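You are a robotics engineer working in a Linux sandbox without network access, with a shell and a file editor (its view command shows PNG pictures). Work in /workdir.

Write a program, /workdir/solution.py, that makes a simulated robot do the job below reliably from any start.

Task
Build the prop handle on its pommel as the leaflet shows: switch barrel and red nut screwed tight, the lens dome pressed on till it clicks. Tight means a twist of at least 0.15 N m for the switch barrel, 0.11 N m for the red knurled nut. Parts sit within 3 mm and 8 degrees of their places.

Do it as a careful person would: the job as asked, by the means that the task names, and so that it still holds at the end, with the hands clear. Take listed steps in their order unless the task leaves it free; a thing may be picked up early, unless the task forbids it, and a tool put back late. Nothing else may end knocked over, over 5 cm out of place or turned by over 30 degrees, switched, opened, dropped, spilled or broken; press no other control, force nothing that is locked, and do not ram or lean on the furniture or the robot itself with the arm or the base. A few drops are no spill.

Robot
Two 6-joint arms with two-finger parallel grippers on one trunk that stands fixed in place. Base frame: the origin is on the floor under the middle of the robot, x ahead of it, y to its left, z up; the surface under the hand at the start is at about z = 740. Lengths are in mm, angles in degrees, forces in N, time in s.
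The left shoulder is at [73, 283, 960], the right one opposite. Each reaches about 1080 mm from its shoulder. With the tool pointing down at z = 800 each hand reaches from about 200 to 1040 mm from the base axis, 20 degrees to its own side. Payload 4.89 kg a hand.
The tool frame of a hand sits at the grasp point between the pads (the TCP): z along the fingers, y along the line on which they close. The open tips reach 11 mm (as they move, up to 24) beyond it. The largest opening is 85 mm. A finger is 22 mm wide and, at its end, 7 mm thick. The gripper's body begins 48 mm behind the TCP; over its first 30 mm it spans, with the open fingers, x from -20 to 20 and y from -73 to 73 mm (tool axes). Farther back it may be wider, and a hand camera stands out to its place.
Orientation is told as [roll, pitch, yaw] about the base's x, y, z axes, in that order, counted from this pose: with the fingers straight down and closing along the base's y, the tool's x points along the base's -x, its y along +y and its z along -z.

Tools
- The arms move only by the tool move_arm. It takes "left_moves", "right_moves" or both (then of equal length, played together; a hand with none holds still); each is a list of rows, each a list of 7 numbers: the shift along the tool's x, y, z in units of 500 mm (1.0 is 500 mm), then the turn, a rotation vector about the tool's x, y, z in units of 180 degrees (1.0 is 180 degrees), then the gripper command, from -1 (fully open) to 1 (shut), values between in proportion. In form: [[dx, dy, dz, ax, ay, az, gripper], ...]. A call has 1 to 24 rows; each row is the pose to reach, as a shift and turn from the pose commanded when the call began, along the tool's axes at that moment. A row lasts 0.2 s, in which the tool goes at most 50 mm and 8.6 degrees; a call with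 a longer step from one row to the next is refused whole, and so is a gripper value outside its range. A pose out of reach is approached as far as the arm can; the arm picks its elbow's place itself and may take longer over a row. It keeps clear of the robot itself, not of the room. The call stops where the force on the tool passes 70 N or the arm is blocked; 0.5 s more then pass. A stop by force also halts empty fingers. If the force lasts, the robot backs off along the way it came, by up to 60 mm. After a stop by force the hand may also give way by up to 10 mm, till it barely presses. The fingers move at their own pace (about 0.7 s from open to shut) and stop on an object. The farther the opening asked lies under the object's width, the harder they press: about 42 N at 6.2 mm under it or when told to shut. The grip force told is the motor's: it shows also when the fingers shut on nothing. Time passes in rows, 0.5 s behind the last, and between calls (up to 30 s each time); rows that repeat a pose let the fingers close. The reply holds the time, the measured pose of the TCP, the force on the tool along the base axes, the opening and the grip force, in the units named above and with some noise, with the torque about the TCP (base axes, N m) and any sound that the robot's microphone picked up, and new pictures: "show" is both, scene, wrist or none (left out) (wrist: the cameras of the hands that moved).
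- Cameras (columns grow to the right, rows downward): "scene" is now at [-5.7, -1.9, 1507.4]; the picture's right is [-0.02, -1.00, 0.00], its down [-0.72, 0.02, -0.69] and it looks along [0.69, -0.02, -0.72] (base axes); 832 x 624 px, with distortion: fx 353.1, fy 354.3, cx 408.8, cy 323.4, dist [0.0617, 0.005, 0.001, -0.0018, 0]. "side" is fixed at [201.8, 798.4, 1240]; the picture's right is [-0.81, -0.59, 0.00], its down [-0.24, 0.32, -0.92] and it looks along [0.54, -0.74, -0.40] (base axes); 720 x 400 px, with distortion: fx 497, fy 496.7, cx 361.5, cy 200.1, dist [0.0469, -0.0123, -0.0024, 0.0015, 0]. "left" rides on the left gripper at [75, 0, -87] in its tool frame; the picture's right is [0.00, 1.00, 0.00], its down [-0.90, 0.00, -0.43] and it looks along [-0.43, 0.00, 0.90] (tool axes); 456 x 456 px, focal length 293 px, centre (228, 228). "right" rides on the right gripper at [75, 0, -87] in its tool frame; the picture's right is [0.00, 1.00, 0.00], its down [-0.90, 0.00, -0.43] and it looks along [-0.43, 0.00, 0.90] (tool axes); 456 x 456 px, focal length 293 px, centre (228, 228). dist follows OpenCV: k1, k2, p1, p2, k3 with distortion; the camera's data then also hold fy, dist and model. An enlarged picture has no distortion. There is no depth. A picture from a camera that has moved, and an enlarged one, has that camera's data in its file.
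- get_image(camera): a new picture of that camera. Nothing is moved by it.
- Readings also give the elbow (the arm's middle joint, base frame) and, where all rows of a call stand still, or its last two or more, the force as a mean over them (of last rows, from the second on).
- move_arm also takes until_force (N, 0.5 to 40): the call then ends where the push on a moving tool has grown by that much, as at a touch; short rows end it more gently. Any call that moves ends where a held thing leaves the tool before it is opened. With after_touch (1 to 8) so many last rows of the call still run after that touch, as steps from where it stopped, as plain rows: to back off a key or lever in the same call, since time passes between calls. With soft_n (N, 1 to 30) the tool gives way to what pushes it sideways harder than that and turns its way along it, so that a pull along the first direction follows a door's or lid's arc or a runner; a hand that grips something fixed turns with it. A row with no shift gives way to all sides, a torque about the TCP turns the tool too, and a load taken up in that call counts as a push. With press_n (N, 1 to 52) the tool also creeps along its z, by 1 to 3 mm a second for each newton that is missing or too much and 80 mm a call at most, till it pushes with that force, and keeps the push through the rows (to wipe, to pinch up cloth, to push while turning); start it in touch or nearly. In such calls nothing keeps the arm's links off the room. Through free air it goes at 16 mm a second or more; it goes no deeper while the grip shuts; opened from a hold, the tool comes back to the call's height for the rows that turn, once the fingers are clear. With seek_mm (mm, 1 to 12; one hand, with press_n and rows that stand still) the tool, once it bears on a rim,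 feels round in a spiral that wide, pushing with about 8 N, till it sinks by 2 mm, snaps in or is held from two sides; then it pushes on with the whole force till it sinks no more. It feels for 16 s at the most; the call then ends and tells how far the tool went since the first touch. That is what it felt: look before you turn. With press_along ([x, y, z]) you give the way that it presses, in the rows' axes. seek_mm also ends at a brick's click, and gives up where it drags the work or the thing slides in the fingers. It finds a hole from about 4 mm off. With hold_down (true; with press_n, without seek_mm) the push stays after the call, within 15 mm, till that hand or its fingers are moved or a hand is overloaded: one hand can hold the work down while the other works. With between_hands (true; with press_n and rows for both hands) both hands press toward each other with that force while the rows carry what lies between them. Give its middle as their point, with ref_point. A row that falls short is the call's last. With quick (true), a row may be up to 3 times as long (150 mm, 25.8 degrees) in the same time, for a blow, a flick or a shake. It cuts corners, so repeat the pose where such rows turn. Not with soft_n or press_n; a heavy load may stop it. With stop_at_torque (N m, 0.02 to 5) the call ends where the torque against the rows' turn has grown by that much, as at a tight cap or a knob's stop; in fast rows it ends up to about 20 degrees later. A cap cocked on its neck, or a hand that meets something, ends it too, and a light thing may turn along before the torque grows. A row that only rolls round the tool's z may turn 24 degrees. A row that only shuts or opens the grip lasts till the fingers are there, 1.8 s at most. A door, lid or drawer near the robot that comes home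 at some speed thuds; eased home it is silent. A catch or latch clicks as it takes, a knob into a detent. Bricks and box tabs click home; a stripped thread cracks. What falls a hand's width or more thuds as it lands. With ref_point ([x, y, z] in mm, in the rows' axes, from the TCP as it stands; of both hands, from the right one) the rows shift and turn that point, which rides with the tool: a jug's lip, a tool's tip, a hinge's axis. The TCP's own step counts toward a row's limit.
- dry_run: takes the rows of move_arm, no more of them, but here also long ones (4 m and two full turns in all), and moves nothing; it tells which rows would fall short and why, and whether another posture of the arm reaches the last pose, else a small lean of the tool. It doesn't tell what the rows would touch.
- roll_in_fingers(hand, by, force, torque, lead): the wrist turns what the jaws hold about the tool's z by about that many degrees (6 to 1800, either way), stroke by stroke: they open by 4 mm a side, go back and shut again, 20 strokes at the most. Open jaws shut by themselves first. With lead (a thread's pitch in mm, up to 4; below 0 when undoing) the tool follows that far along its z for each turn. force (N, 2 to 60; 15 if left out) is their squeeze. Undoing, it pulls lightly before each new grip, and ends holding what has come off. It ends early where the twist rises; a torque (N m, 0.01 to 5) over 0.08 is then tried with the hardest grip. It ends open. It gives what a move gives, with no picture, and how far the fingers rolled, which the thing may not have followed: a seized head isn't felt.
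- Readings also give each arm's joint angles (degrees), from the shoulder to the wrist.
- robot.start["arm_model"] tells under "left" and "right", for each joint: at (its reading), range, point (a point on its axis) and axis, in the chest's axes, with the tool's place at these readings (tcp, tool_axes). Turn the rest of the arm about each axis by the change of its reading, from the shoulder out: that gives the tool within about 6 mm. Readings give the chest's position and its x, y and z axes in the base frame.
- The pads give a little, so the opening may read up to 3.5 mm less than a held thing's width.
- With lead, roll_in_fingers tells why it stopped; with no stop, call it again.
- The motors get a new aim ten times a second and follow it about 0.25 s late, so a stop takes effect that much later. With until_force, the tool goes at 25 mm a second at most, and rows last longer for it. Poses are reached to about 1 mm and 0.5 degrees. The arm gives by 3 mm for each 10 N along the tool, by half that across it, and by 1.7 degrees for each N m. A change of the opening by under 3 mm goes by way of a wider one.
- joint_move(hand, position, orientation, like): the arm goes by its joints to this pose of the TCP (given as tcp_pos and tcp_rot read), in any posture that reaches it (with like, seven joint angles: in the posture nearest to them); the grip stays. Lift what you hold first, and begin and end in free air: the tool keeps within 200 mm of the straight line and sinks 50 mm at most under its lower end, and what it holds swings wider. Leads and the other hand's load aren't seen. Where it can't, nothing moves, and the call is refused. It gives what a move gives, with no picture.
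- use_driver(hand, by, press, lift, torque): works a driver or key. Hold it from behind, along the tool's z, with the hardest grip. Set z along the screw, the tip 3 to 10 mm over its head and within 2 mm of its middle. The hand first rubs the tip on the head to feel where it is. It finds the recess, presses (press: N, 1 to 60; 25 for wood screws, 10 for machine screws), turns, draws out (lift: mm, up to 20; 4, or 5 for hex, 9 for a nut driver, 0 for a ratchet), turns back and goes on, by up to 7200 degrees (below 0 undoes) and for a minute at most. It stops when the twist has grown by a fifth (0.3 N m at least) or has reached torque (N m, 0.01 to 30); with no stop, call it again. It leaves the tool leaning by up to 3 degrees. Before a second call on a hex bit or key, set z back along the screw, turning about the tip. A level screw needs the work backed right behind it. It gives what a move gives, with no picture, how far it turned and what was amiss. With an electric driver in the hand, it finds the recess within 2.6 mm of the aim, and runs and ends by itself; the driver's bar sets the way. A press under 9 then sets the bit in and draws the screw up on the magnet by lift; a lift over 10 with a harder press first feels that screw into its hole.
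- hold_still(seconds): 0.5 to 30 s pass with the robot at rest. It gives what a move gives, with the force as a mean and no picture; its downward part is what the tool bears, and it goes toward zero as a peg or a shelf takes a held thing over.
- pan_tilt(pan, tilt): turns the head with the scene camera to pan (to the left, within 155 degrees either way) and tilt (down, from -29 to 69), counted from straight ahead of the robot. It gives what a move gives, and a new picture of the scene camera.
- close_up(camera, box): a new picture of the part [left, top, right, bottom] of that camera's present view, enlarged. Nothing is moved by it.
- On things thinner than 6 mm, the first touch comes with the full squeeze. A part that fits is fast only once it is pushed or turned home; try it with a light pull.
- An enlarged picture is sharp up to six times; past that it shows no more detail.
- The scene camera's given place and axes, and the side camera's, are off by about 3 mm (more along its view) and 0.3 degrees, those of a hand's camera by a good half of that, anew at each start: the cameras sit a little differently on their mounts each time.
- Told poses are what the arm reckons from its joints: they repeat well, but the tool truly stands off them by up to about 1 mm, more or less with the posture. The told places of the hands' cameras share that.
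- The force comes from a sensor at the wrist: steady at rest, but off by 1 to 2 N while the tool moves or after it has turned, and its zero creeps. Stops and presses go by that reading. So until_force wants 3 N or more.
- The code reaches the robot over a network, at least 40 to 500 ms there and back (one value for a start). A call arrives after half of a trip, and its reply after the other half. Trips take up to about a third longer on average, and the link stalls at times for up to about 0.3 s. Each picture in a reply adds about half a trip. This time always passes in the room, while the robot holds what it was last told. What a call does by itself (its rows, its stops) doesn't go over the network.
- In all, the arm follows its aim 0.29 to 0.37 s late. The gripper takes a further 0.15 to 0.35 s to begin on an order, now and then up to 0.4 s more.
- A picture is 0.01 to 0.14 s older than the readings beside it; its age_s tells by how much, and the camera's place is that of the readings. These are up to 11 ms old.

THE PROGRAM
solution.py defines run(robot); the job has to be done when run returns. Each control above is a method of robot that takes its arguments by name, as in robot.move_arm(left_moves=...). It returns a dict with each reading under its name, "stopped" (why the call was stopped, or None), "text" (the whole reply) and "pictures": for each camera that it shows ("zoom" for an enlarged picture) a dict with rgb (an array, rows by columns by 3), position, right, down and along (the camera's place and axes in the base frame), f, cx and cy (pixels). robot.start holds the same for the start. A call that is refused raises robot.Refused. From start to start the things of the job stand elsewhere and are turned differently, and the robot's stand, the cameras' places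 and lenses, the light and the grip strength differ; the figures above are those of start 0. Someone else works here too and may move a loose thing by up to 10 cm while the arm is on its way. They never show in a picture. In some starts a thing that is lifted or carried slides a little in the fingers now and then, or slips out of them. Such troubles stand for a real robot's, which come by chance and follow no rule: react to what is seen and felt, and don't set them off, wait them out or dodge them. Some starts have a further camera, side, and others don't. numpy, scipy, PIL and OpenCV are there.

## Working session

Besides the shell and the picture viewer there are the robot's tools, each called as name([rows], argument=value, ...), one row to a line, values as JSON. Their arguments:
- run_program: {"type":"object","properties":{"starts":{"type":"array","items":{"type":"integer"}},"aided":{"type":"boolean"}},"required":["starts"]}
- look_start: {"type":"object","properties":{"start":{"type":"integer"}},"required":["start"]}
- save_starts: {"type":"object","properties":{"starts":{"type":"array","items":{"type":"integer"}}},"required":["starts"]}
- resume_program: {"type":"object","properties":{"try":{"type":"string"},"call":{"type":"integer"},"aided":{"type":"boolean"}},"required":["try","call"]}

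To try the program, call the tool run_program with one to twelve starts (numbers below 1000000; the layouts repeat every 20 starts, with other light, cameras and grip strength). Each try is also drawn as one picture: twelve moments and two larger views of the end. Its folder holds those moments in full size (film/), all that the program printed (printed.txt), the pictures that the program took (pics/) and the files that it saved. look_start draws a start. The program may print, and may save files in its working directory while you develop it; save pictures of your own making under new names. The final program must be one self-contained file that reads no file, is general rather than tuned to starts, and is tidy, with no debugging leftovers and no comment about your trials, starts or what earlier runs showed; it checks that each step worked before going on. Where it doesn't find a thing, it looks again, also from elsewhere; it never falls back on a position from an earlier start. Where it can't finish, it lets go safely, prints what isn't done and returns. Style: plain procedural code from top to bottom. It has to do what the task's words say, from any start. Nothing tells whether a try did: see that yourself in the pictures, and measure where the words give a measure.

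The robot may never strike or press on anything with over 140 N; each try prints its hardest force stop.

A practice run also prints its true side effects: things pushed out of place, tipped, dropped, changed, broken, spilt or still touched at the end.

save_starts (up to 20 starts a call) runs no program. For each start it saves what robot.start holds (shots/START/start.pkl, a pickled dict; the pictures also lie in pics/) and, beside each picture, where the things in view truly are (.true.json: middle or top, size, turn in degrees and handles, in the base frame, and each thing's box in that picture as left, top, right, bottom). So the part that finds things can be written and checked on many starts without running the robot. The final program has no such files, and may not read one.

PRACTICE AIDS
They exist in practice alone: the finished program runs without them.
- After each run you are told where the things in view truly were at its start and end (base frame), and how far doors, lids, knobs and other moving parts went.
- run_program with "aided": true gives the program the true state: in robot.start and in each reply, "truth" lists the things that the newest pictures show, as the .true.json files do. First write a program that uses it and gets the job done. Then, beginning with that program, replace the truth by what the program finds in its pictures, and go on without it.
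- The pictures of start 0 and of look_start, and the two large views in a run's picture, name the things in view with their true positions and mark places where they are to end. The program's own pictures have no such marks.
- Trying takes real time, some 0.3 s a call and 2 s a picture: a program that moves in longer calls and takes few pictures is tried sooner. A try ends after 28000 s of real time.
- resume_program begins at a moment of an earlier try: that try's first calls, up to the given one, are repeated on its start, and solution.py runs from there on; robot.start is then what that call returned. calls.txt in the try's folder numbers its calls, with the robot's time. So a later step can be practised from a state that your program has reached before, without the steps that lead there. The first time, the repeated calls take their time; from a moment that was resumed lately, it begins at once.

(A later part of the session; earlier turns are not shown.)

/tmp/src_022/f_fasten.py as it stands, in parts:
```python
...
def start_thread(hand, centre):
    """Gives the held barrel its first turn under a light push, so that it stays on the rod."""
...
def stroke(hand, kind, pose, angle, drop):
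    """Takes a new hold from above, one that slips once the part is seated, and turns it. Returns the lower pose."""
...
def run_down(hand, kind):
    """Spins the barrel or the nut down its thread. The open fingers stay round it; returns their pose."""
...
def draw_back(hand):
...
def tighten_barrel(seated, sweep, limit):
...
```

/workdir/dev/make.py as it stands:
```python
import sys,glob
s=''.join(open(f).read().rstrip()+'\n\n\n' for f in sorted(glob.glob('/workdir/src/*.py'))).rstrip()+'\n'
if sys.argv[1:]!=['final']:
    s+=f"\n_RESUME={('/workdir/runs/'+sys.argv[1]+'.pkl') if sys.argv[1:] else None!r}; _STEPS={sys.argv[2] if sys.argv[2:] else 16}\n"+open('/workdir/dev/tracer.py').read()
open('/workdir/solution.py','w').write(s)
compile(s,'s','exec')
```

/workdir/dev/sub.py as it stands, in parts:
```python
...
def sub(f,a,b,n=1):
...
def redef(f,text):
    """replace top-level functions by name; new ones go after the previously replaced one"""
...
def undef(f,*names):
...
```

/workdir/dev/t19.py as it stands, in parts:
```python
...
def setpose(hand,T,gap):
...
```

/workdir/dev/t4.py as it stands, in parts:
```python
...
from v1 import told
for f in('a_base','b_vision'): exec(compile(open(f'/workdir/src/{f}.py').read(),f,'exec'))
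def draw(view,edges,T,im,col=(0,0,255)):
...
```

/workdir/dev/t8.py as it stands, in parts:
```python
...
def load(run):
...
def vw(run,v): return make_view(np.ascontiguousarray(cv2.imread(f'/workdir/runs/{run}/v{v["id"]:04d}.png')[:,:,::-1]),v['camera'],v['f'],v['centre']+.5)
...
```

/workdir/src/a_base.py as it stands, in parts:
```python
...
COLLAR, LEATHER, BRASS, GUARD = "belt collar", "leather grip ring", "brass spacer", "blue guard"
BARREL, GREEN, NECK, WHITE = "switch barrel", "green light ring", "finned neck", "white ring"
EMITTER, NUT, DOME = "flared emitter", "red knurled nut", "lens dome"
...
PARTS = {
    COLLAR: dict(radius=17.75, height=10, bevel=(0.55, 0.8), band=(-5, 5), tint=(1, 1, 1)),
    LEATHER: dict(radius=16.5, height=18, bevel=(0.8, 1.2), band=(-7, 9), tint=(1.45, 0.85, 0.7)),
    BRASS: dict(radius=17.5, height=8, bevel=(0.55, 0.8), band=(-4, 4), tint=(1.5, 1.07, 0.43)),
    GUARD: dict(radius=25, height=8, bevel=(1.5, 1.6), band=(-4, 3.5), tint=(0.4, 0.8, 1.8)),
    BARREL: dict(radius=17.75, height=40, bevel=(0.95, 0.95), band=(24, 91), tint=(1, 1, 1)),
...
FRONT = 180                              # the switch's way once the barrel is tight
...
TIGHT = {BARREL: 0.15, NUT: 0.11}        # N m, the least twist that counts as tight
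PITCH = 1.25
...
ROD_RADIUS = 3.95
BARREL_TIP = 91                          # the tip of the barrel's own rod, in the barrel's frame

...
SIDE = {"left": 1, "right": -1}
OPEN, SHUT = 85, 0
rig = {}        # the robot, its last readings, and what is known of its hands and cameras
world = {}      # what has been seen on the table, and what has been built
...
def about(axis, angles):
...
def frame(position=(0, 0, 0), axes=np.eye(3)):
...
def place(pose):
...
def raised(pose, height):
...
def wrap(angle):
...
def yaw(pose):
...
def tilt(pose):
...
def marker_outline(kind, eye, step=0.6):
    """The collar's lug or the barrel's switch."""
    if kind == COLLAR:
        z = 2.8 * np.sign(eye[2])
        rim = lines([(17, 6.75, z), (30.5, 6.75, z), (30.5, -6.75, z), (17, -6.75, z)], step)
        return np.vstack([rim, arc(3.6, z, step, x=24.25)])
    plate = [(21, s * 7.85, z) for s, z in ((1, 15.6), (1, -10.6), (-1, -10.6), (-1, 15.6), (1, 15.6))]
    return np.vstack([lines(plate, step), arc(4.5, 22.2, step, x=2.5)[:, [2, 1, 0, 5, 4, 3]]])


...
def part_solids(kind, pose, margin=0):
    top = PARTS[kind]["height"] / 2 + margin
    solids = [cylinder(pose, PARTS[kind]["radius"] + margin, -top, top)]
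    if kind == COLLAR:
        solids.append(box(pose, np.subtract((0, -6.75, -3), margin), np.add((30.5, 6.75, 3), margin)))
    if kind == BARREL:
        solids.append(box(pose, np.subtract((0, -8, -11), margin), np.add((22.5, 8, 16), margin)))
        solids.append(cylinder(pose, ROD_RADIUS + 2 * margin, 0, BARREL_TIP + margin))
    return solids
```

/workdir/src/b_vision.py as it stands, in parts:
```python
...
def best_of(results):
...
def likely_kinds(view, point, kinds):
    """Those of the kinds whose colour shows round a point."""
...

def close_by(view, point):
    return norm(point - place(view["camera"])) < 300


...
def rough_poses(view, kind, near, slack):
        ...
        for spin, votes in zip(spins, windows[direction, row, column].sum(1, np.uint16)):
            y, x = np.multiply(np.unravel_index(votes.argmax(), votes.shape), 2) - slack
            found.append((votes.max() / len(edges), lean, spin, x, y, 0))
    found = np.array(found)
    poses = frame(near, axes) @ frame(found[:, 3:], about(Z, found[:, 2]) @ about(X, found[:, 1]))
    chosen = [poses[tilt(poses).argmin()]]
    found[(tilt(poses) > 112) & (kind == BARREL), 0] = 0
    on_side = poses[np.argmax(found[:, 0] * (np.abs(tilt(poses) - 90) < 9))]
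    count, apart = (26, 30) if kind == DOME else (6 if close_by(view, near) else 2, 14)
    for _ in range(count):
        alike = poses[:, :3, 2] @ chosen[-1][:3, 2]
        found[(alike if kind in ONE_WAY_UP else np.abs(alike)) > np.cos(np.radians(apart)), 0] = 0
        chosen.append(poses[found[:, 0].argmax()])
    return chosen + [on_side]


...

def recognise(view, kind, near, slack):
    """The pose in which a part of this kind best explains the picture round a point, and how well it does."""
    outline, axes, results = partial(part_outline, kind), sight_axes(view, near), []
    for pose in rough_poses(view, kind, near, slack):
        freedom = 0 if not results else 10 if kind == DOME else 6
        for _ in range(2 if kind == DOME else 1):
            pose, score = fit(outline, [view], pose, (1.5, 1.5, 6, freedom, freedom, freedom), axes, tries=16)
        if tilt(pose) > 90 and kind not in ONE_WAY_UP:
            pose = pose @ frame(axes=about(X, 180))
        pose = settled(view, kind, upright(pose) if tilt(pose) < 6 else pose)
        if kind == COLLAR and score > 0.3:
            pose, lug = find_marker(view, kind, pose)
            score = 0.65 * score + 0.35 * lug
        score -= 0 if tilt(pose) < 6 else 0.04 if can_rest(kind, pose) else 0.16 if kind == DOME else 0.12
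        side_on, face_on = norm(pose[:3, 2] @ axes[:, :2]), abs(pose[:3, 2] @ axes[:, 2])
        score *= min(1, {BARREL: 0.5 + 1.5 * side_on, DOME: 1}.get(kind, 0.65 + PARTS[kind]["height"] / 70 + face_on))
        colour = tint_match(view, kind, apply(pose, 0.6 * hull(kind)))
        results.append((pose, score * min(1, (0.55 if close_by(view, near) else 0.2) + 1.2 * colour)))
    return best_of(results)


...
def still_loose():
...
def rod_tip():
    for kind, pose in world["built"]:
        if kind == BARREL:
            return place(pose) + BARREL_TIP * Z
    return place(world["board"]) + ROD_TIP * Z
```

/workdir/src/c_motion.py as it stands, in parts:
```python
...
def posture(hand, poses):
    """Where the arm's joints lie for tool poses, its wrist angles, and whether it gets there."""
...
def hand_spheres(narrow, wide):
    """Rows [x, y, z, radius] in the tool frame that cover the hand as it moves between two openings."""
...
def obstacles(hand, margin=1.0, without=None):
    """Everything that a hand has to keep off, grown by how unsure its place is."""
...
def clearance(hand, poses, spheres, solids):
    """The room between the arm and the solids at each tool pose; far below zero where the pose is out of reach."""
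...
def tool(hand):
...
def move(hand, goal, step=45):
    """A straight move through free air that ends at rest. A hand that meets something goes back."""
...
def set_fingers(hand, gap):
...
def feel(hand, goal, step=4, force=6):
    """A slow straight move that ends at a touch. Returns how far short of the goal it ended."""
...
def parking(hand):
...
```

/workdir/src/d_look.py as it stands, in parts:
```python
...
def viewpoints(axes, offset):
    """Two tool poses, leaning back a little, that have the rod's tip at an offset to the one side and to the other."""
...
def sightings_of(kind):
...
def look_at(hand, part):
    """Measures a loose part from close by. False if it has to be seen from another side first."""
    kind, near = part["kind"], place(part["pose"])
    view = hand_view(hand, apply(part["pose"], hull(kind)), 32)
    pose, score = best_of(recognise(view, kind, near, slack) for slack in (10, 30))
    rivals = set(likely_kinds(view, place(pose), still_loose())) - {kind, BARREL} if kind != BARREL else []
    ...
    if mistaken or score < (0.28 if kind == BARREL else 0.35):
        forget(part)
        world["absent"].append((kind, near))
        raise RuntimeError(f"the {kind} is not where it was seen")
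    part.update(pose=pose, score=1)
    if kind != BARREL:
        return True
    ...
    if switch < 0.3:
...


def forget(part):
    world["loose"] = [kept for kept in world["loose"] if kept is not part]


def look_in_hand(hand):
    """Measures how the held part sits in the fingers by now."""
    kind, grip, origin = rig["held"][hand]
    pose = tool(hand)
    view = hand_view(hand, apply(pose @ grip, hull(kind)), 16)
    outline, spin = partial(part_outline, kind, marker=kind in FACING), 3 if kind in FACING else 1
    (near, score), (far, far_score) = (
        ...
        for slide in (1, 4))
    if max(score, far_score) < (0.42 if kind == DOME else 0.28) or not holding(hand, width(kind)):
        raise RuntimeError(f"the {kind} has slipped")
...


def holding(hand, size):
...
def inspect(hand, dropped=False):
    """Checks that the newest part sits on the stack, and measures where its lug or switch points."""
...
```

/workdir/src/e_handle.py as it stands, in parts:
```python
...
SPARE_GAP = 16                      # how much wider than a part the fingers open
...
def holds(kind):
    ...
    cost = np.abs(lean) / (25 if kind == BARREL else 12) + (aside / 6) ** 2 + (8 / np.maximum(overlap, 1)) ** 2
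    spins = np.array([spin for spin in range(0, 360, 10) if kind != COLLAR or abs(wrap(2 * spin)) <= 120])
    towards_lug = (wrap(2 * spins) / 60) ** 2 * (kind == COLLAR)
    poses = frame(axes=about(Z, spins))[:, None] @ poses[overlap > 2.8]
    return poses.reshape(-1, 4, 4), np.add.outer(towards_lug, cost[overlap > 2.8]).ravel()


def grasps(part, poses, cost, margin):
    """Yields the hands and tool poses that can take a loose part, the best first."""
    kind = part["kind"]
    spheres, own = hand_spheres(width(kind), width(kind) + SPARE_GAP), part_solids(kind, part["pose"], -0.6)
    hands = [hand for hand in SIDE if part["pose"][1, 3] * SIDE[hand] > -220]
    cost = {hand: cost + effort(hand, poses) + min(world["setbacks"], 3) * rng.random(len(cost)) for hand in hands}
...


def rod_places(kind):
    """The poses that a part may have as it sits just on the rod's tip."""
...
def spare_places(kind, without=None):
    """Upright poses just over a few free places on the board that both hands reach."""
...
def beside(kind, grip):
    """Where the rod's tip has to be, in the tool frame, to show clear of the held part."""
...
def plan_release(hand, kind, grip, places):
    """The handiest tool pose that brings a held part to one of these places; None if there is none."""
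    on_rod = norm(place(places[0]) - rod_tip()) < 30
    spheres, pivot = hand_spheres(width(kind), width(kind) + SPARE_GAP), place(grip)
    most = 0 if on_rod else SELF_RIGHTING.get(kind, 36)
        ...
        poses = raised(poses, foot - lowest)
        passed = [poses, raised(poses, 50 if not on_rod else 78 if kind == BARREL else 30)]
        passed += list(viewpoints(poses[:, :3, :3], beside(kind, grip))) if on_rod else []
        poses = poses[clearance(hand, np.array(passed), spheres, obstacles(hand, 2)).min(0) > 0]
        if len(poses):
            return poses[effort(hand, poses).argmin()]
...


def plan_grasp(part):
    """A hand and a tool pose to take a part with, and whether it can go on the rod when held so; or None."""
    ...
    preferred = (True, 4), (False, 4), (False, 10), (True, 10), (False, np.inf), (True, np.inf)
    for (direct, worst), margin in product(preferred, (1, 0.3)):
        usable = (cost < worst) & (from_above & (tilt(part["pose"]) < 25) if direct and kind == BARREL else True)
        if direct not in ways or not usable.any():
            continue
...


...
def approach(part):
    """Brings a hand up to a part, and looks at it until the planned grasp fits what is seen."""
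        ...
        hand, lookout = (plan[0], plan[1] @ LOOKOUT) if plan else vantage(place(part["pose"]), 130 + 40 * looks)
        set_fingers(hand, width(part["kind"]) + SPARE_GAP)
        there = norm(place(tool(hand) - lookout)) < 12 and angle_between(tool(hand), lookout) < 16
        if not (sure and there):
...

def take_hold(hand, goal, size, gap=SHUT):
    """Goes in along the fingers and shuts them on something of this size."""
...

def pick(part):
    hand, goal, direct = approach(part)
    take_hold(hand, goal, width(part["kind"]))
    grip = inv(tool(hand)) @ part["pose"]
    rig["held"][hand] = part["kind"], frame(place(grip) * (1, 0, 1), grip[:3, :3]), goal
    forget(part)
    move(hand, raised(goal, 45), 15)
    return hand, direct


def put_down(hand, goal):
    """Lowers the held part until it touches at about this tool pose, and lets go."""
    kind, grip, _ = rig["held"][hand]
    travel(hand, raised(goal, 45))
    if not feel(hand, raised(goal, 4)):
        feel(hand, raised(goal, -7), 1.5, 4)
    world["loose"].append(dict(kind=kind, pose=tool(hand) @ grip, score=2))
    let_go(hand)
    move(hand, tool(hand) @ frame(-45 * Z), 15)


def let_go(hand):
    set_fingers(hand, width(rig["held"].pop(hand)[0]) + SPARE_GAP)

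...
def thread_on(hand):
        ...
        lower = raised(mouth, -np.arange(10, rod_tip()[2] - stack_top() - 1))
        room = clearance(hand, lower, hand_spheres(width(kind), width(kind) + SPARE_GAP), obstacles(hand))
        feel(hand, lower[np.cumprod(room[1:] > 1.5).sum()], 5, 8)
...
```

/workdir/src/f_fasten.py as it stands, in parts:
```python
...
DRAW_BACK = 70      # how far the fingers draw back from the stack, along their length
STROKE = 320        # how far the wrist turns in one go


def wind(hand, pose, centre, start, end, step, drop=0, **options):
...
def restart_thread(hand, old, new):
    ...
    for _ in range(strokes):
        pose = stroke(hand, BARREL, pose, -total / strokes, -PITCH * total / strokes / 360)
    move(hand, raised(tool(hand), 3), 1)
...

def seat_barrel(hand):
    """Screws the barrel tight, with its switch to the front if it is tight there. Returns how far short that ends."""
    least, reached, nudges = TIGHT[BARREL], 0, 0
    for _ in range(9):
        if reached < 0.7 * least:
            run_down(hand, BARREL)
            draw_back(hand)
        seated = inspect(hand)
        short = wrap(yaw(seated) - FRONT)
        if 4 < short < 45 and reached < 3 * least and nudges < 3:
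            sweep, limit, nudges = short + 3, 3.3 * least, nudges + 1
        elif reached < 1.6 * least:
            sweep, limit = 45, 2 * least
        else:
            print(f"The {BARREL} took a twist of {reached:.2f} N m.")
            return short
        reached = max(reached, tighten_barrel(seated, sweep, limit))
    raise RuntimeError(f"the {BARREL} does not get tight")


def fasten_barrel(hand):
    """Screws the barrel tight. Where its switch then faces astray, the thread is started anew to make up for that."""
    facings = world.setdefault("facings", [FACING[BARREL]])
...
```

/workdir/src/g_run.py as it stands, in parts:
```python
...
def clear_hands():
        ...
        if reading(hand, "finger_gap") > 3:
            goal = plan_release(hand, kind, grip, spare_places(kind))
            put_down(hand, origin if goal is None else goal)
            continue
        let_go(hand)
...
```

```bash
cd /workdir/dev && cp -r ../src /tmp/src_026 && cat > /tmp/ed.py <<'EOF'
from sub import *
sub('b_vision','''def recognise(view, kind, near, slack):
    """The pose in which a part of this kind best explains the picture round a point, and how well it does."""
''','''def recognise(view, kind, near, slack, trust=0.2):
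    """The pose in which a part of this kind best explains the picture round a point, and how well it does.

    trust: how much the right shape counts where the colour is off, as it is under glare.
    """
''')
sub('b_vision','(0.55 if close_by(view, near) else 0.2) + 1.2 * colour','trust + 1.2 * colour')
sub('b_vision','(6 if close_by(view, near) else 2, 14)','(6 if depth < 300 else 2, 14)')
undef('b_vision','close_by')
sub('d_look','recognise(view, kind, near, slack) for slack in (10, 30)','recognise(view, kind, near, slack, trust=0.55) for slack in (10, 30)')
sub('d_look','''        forget(part)
        world["absent"].append((kind, near))
        raise RuntimeError(f"the {kind} is not''','''        dismiss(part)
        raise RuntimeError(f"the {kind} is not''')
redef('d_look','''
def forget(part):
    world["loose"] = [kept for kept in world["loose"] if kept is not part]


def dismiss(part):
    """Drops a sighting that has not held up, and makes it count for less if it comes again."""
    forget(part)
    world["absent"].append((part["kind"], place(part["pose"])))
''')
sub('a_base','''BARREL_TIP = 91  ''','''LUG_TIP = 30.5                           # how far the collar's lug reaches from its middle
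BARREL_TIP = 91  ''')
sub('a_base','(30.5, 6.75, z), (30.5, -6.75, z)','(LUG_TIP, 6.75, z), (LUG_TIP, -6.75, z)')
sub('a_base','np.subtract((0, -6.75, -3), margin), np.add((30.5, 6.75, 3), margin)','np.subtract((0, -6.75, -5), margin), np.add((LUG_TIP, 6.75, 3), margin)')
redef('a_base','''
def width(kind, grip=np.eye(4)):
    """How wide a part is between the fingers. The barrel is held by its rod; the collar may be held over its lug."""
    if kind == COLLAR and abs(grip[1, 0]) > 0.9:
        return PARTS[kind]["radius"] + LUG_TIP
    return 2 * (ROD_RADIUS if kind == BARREL else PARTS[kind]["radius"])
''')
sub('e_handle','''    spins = np.array([spin for spin in range(0, 360, 10) if kind != COLLAR or abs(wrap(2 * spin)) <= 120])
    towards_lug = (wrap(2 * spins) / 60) ** 2 * (kind == COLLAR)
    poses = frame(axes=about(Z, spins))[:, None] @ poses[overlap > 2.8]
    return poses.reshape(-1, 4, 4), np.add.outer(towards_lug, cost[overlap > 2.8]).ravel()
''','''    spins = np.arange(0, 360, 10)
    towards_lug = np.abs(wrap(2 * spins)) / 2 * (kind == COLLAR)
    shift = np.outer(towards_lug == 90, X) * (LUG_TIP - PARTS[COLLAR]["radius"]) / 2
    poses = frame(shift, about(Z, spins))[:, None] @ poses[overlap > 2.8]
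    askew = np.select([towards_lug <= 30, towards_lug == 90], [(towards_lug / 30) ** 2, 0], np.inf)
    return poses.reshape(-1, 4, 4), np.add.outer(askew, cost[overlap > 2.8]).ravel()
''')
sub('e_handle','''    spheres, own = hand_spheres(width(kind), width(kind) + SPARE_GAP), part_solids(kind, part["pose"], -0.6)
''','''    spheres, own = gripping_spheres(kind, inv(poses[0]) @ part["pose"]), part_solids(kind, part["pose"], -0.6)
''')
sub('e_handle','''def grasps(part, poses''','''def gripping_spheres(kind, grip):
    return hand_spheres(width(kind, grip), width(kind, grip) + SPARE_GAP)


def grasps(part, poses''')
sub('e_handle','spheres, pivot = hand_spheres(width(kind), width(kind) + SPARE_GAP), place(grip)','spheres, pivot = gripping_spheres(kind, grip), place(grip)')
sub('e_handle','''        passed = [poses, raised(poses, 50 if not on_rod else 78 if kind == BARREL else 30)]
        passed += list(viewpoints(poses[:, :3, :3], beside(kind, grip))) if on_rod else []
        poses = poses[clearance(hand, np.array(passed), spheres, obstacles(hand, 2)).min(0) > 0]
''','''        if on_rod:
            passed = [raised(poses, 78 if kind == BARREL else 30), *viewpoints(poses[:, :3, :3], beside(kind, grip))]
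        else:
            passed = [raised(poses, 50), poses @ frame(-45 * Z)]
        poses = poses[clearance(hand, np.array([poses, *passed]), spheres, obstacles(hand, 2)).min(0) > 0]
''')
sub('e_handle','''    for (direct, worst), margin in product(preferred, (1, 0.3)):
        usable = (cost < worst) & (from_above & (tilt(part["pose"]) < 25) if direct and kind == BARREL else True)
''','''    over_lug = (np.abs(poses[:, 0, 1]) > 0.9) & (kind == COLLAR)
    for (direct, worst), margin, style in product(preferred, (1, 0.3), (~over_lug, over_lug)):
        usable = style & (cost < worst)
        if direct and kind == BARREL:
            usable &= from_above & (tilt(part["pose"]) < 25)
''')
sub('e_handle','''        set_fingers(hand, width(part["kind"]) + SPARE_GAP)
''','''        set_fingers(hand, width(part["kind"], inv(lookout) @ part["pose"]) + SPARE_GAP)
''')
undef('e_handle','take_hold')
redef('e_handle','''
def pick(part):
    """Goes in along the fingers, shuts them on a loose part and lifts it."""
    hand, goal, direct = approach(part)
    kind, planned, ready = part["kind"], inv(goal) @ part["pose"], goal @ frame(-40 * Z)
    move(hand, ready, 20)
    if feel(hand, goal) < 2.5:
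        set_fingers(hand, SHUT)
    if not holding(hand, width(kind, planned)):
        dismiss(part)
        set_fingers(hand, width(kind, planned) + SPARE_GAP)
        move(hand, ready, 15)
        raise RuntimeError(f"the {hand} hand missed the {kind}")
    grip = inv(tool(hand)) @ part["pose"]
    grip[1, 3] = planned[1, 3]
    rig["held"][hand] = kind, grip, goal
    forget(part)
    move(hand, raised(goal, 45), 15)
    return hand, direct
''')
sub('e_handle','set_fingers(hand, width(rig["held"].pop(hand)[0]) + SPARE_GAP)','kind, grip, _ = rig["held"].pop(hand)\n    set_fingers(hand, width(kind, grip) + SPARE_GAP)')
sub('e_handle','''    if kind == BARREL:
        start_thread(hand, place(tool(hand) @ rig["held"][hand][1]))''','''    grip = rig["held"][hand][1]
    if kind == BARREL:
        start_thread(hand, place(tool(hand) @ grip))''')
sub('e_handle','clearance(hand, lower, hand_spheres(width(kind), width(kind) + SPARE_GAP), obstacles(hand))','clearance(hand, lower, gripping_spheres(kind, grip), obstacles(hand))')
sub('d_look','not holding(hand, width(kind)):','not holding(hand, width(kind, grip)):')
EOF
PYTHONPATH=. python /tmp/ed.py; cat dv.py; cat t19.py | head -30
```

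```text
import os; os.environ['OPENBLAS_NUM_THREADS']='1'
import sys,time; sys.path.insert(0,'/workdir/dev')
from util import *
for _f in sorted(glob.glob('/workdir/src/*.py')): exec(compile(open(_f).read(),_f,'exec'))
cv2.setNumThreads(1); np.set_printoptions(precision=2,suppress=True,linewidth=200)
def bright(view): return np.ascontiguousarray((255*(view['rgb'][:,:,::-1]/255.)**.7).astype(np.uint8))
def draw(view,edges,T,im=None,col=(0,0,255),r=10):
    if im is None: im=bright(view)
    E=edges(apply(inv(T),view['camera'][:3,3]))
    for u in project(view,apply(T,E[:,:3])):
        if abs(u).max()<5000: cv2.circle(im,(int(round(u[0]*16)),int(round(u[1]*16))),r,col,-1,cv2.LINE_AA,4)
    return im
def revive(v): return make_view(v['rgb'],v['camera'],v['f'],v['centre']+.5)
from t8 import *
import glob
run='022_start54'
def setpose(hand,T,gap):
    rig.setdefault('reply',{}); rig['reply'][hand+'_tcp_pos']=place(T); rig['reply'][hand+'_tcp_rot']=Rotation.from_matrix(T[:3,:3]@DOWN).as_euler('xyz',degrees=True); rig['reply'][hand+'_finger_gap']=gap
if __name__=='__main__':
  fs=sorted(glob.glob(f'/workdir/runs/{run}/state*.pkl'),key=lambda f:int(f.split('state')[-1][:-4]))
  r,w=pickle.load(open(fs[-1],'rb')); rig.update(r); world.update(w)
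  print(place(world['leaflet']),yaw(world['leaflet']))
  T=frame((878.8,-107.1,821),about(Z,27)@DOWN); setpose('right',T,20.8); setpose('left',parking('left'),85)
  world['loose']=[]; rig['held']['right']=(DOME,frame((0,0,17.3),DOWN),T)
  t0=time.time(); R=route('right',frame((662.5,-132.9,825),about(Z,30)@DOWN)); print([place(p) for p in R],time.time()-t0)
  rig['held']={}
  r,w=pickle.load(open(f'/workdir/runs/{run}/state806.pkl','rb')); world.update(w); setpose('right',parking('right'),45)
  p=plan_grasp(sightings_of(WHITE)[0]); t0=time.time(); R=route('right',p[1]@LOOKOUT); print([place(p) for p in R],time.time()-t0)
```

```bash
cd /workdir/dev && cat > /tmp/ed.py <<'EOF'
from sub import *
sub('f_fasten','''STROKE = 320        # how far the wrist turns in one go
''','''STROKE = 320        # how far the wrist turns in one go
LOST_TURN = 3.5     # how much of a turn the give of the fingers takes up
''')
sub('f_fasten','stroke(hand, BARREL, pose, -total / strokes, -PITCH','stroke(hand, BARREL, pose, -total / strokes - LOST_TURN, -PITCH')
redef('f_fasten','''
def seat_barrel(hand):
    """Screws the barrel tight, with its switch to the front if it is tight there. Returns how far short that ends."""
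    least, reached, nudges, aim = TIGHT[BARREL], 0, 0, None
    for _ in range(10):
        if reached < 0.7 * least:
            run_down(hand, BARREL)
            draw_back(hand)
            nudges, aim = 0, None
        seated = inspect(hand)
        short = wrap(yaw(seated) - FRONT)
        lost = LOST_TURN if aim is None else np.clip(wrap(short - aim) - 2, LOST_TURN, 20)
        if 4 < short < 100 and reached < 3.4 * least and nudges < 5:
            sweep, limit, nudges = min(short + lost, 45), 3.7 * least, nudges + 1
        elif reached < 1.8 * least:
            sweep, limit = 45, 2.2 * least
        else:
            print(f"The {BARREL} took a twist of {reached:.2f} N m.")
            return short
        reached, aim = max(reached, tighten_barrel(seated, sweep, limit)), short - sweep
    raise RuntimeError(f"the {BARREL} does not get tight")
''')
sub('g_run','''            goal = plan_release(hand, kind, grip, spare_places(kind))
            put_down(hand, origin if goal is None else goal)
''','''            spare = plan_release(hand, kind, grip, spare_places(kind))
            put_down(hand, origin if spare is None or world["setbacks"] % 4 == 3 else spare)
''')
EOF
PYTHONPATH=. python /tmp/ed.py
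cat > t24.py <<'EOF'
# offline: collar grasp plan for stored first states
from t19 import *
for f in sorted(glob.glob('/workdir/runs/02[26]_start*'))[:12]+sorted(glob.glob('/workdir/runs/019_start*')):
    fs=sorted(glob.glob(f+'/state*.pkl'),key=lambda f:int(f.split('state')[-1][:-4]))
    r,w=pickle.load(open(fs[0],'rb')); rig.update(r); world.clear(); world.update(w); world.setdefault('setbacks',0)
    for h in SIDE: setpose(h,parking(h),85)
    p=sightings_of(COLLAR)[0]; t0=time.time(); P=plan_grasp(p); g=inv(P[1])@p['pose']
    R=plan_release(P[0],COLLAR,g,rod_places(COLLAR))
    print(f[-11:],P[0],P[2],place(g),round(yaw(g)),round(180-tilt(g)),width(COLLAR,g),posture(P[0],R)['angles'].round() if R is not None else None,'%.1f'%(time.time()-t0))
EOF
python t24.py
```

```text
022_start50 left True [ 0.    0.   19.66] -170 0 35.5 [-22.   0.   0.  54.] 0.1
022_start51 right True [ 0.    0.   19.66] -10 0 35.5 [ 20.   0.   0. -64.] 0.1
022_start52 left True [ 0.    0.   23.66] 0 0 35.5 [ -19.   -0.    0. -113.] 0.1
022_start53 right True [ 0.    0.   19.66] -10 0 35.5 [ 21.   0.   0. -63.] 0.1
022_start54 left True [ 0.    0.   19.66] 10 0 35.5 [ -24.    0.    0. -128.] 0.1
022_start55 left True [-0.    0.   19.66] 0 0 35.5 [ -19.    0.    0. -113.] 0.1
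022_start56 left False [ 9.    6.38 23.66] -90 48 48.25 [-37.  40.  29. -30.] 3.3
022_start57 left True [ 0.    0.   19.66] -180 0 35.5 [-19.   0.   0.  67.] 0.1
022_start58 left True [ 3.    6.37 19.66] -90 0 48.25 [-31.   0.   0. -35.] 0.3
022_start59 left True [ 0.    0.   19.66] 170 0 35.5 [-20.   0.   0.  76.] 0.1
022_start62 left True [ 0.    0.   19.66] 170 0 35.5 [-27.   0.   0.  69.] 0.1
026_start50 left True [ 0.    0.   19.66] -170 0 35.5 [-22.   0.   0.  54.] 0.1
019_start40 left True [-3.   -0.   19.66] 0 12 35.5 [ -18.    4.  -11. -112.] 0.1
019_start41 left True [ 0.   -0.   19.66] 170 0 35.5 [-27.   0.   0.  69.] 0.1
019_start42 left True [-0.    0.   19.66] 170 0 35.5 [-27.   0.   0.  69.] 0.1
019_start43 left True [ 0.    0.   19.66] 160 0 35.5 [-27.   0.  -0.  79.] 0.1
019_start45 left True [ 0.   -0.   19.66] 180 0 35.5 [-29.   0.   0.  57.] 0.1
019_start49 left False [-6.    0.   22.33] 149 12 35.5 [-28.   0. -12.  88.] 0.3
```

```bash
cd /workdir/dev && sed -n 18,32p ../runs/022_start56/trace.txt | cut -c1-420; python mont.py 2 500 ../runs/022_start56/v002[1-9].png
```

```text
  20   17.8   parts bra[714, 25]t0:0.86 fin[745, -107]t0:0.85 bel[491, 32]t0:0.82 len[599, -91]t0:0.82 bra[664, 356]t0:0.81 red[617, -412]t0:0.81 gre[526, -373]t0:0.80 blu[483, -92]t0:0.79 lea[668, -135]t0:0.79 lea[597, 114]t0:0.78 lea[572, 54]t0:0.78 fla[821, -380]t0:0.71 swi[784, -195]t0:0.66 lea[503, 238]t38:0.63 bra[796, 293]t26:0.57 whi[724, -412]t58:0.43 bel[886, -219]t89:0.46
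  20   17.8  state
  20   17.8  build belt collar
  20   17.8   pick (belt collar <491.0 31.8 744.8 t0.0 y-120> 0.82)
  20   17.8    plan (left <488.1 31.3 764.5 t0.0v y-170> True) grip <-3.0 0.0 19.7 t0.0v y-50> [-29.   0.   0. -39.] 0.1s
  23   36.7    recognise #23 belt collar -> (<491.1 32.6 744.8 t0.0 y-120> 0.75)
  23   36.7    recognise #23 belt collar -> (<491.1 32.6 744.8 t0.0 y-120> 0.75)
  23   36.7    recognise #23 finned neck -> (<489.4 32.4 746.8 t0.0 y-109> 0.48)
  23   36.7    recognise #23 flared emitter -> (<494.6 35.2 731.6 t16.5 y-109> 0.27)
  23   36.7    recognise #23 leather grip ring -> (<488.5 31.9 748.8 t0.0 y-80> 0.26)
  23   36.7    recognise #23 white ring -> (<492.0 32.8 743.8 t0.0 y-80> 0.25)
  23   36.7    plan (left <488.2 32.1 764.5 t0.0v y-170> True) grip <-3.0 0.0 19.7 t0.0v y-50> [-29.   0.   0. -39.] 0.0s
  25   42.3    feel 0 <488.4 32.5 764.4 t0.3v y-170> err [ 0.21  0.43 -0.05] F [-0.3 -0.2  0.1]
  26   44.0    grip 35.5 20.6 F [-0.1 -0.1  0.6]
  27   45.5   thread_on left
```

View /tmp/m.png

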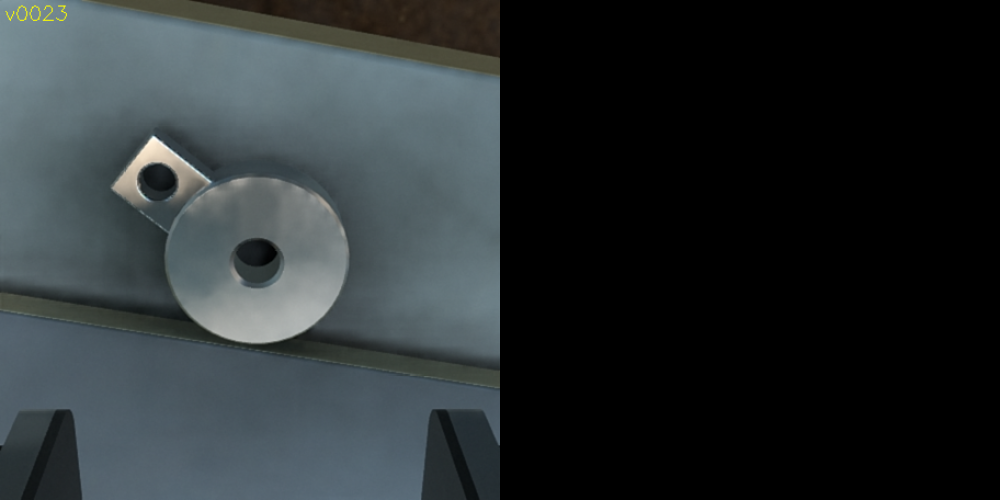

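```bash
cd /workdir/dev && cat > /tmp/ed.py <<'EOF'
from sub import *
sub('e_handle','[towards_lug <= 30, towards_lug == 90], [(towards_lug / 30) ** 2, 0]','[towards_lug <= 60, towards_lug == 90], [(towards_lug / 36) ** 2, 0]')
EOF
PYTHONPATH=. python /tmp/ed.py; python t24.py | grep -E "56|58|49|43"
cat > t25.py <<'EOF'
# look_at decision (with rivals) on stored close-up views
from t8 import *
from multiprocessing import Pool
def one(run):
    D=load(run); W={d[1]:d[3] for d in D if d[0]=='view'}; out=[]; first={}
    for d in D:
        if d[0]=='recognise' and d[3][3]==10: first.setdefault(d[3][0]['id'],d)
    for k,d in first.items():
        kind=d[3][1]
        if kind not in (COLLAR,NECK,WHITE,EMITTER,GREEN,DOME): continue
        world.update(W[k]); v=vw(run,d[3][0]); t0=time.time()
        p,s=best_of(recognise(v,kind,d[3][2],sl,.55) for sl in (10,30))
        riv=[(round(float(recognise(v,r,place(p),8)[1]),2),r[:3]) for r in set(likely_kinds(v,place(p),still_loose()))-{kind,BARREL}]
        out.append((run,k,kind[:3],round(float(s),2),max(riv,default=(0,'')),round(time.time()-t0,1)))
    return out
if __name__=='__main__':
    R=sum(Pool(2).map(one,sys.argv[1:]),[])
    print(len(R))
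    for r in R:
        if r[3]-r[4][0]<.12 or r[3]<.5: print(*r)
EOF
timeout 560 python t25.py 026_start51 026_start52 025_start57 022_start50 022_start51 022_start52 022_start53 022_start55 022_start57 022_start59 022_start62
```

```text
022_start56 right False [-6.    0.   22.33] -41 12 35.5 [ 22. -10.  -6. -32.] 1.3
022_start58 left True [ 3.    6.37 19.66] -90 0 48.25 [-31.   0.   0. -35.] 0.3
019_start43 left True [ 0.    0.   19.66] 160 0 35.5 [-27.   0.  -0.  79.] 0.1
019_start49 left True [-3.    0.   19.66] 139 12 35.5 [-28.  -2. -12.  98.] 0.0
105
026_start51 51 bel 0.18 (0.26, 'lea') 1.1
026_start51 67 bel 0.2 (0.19, 'fla') 1.4
026_start51 85 bel 0.01 (0.01, 'whi') 1.0
026_start51 104 bel 0.05 (0.09, 'bra') 1.4
026_start51 127 bel 0.39 (0.14, 'fla') 1.4
026_start52 72 bel 0.2 (0.26, 'bra') 0.8
026_start52 91 bel 0.25 (0.77, 'bra') 2.0
026_start52 128 bel 0.02 (0.01, 'whi') 1.3
026_start52 173 bel 0.66 (0.56, 'fla') 3.7
025_start57 572 gre 0.31 (0.23, 'len') 1.3
022_start62 23 bel 0.67 (0.6, 'fin') 2.3
```

```bash
cd /workdir && python dev/make.py
```

```text
(no output)
```

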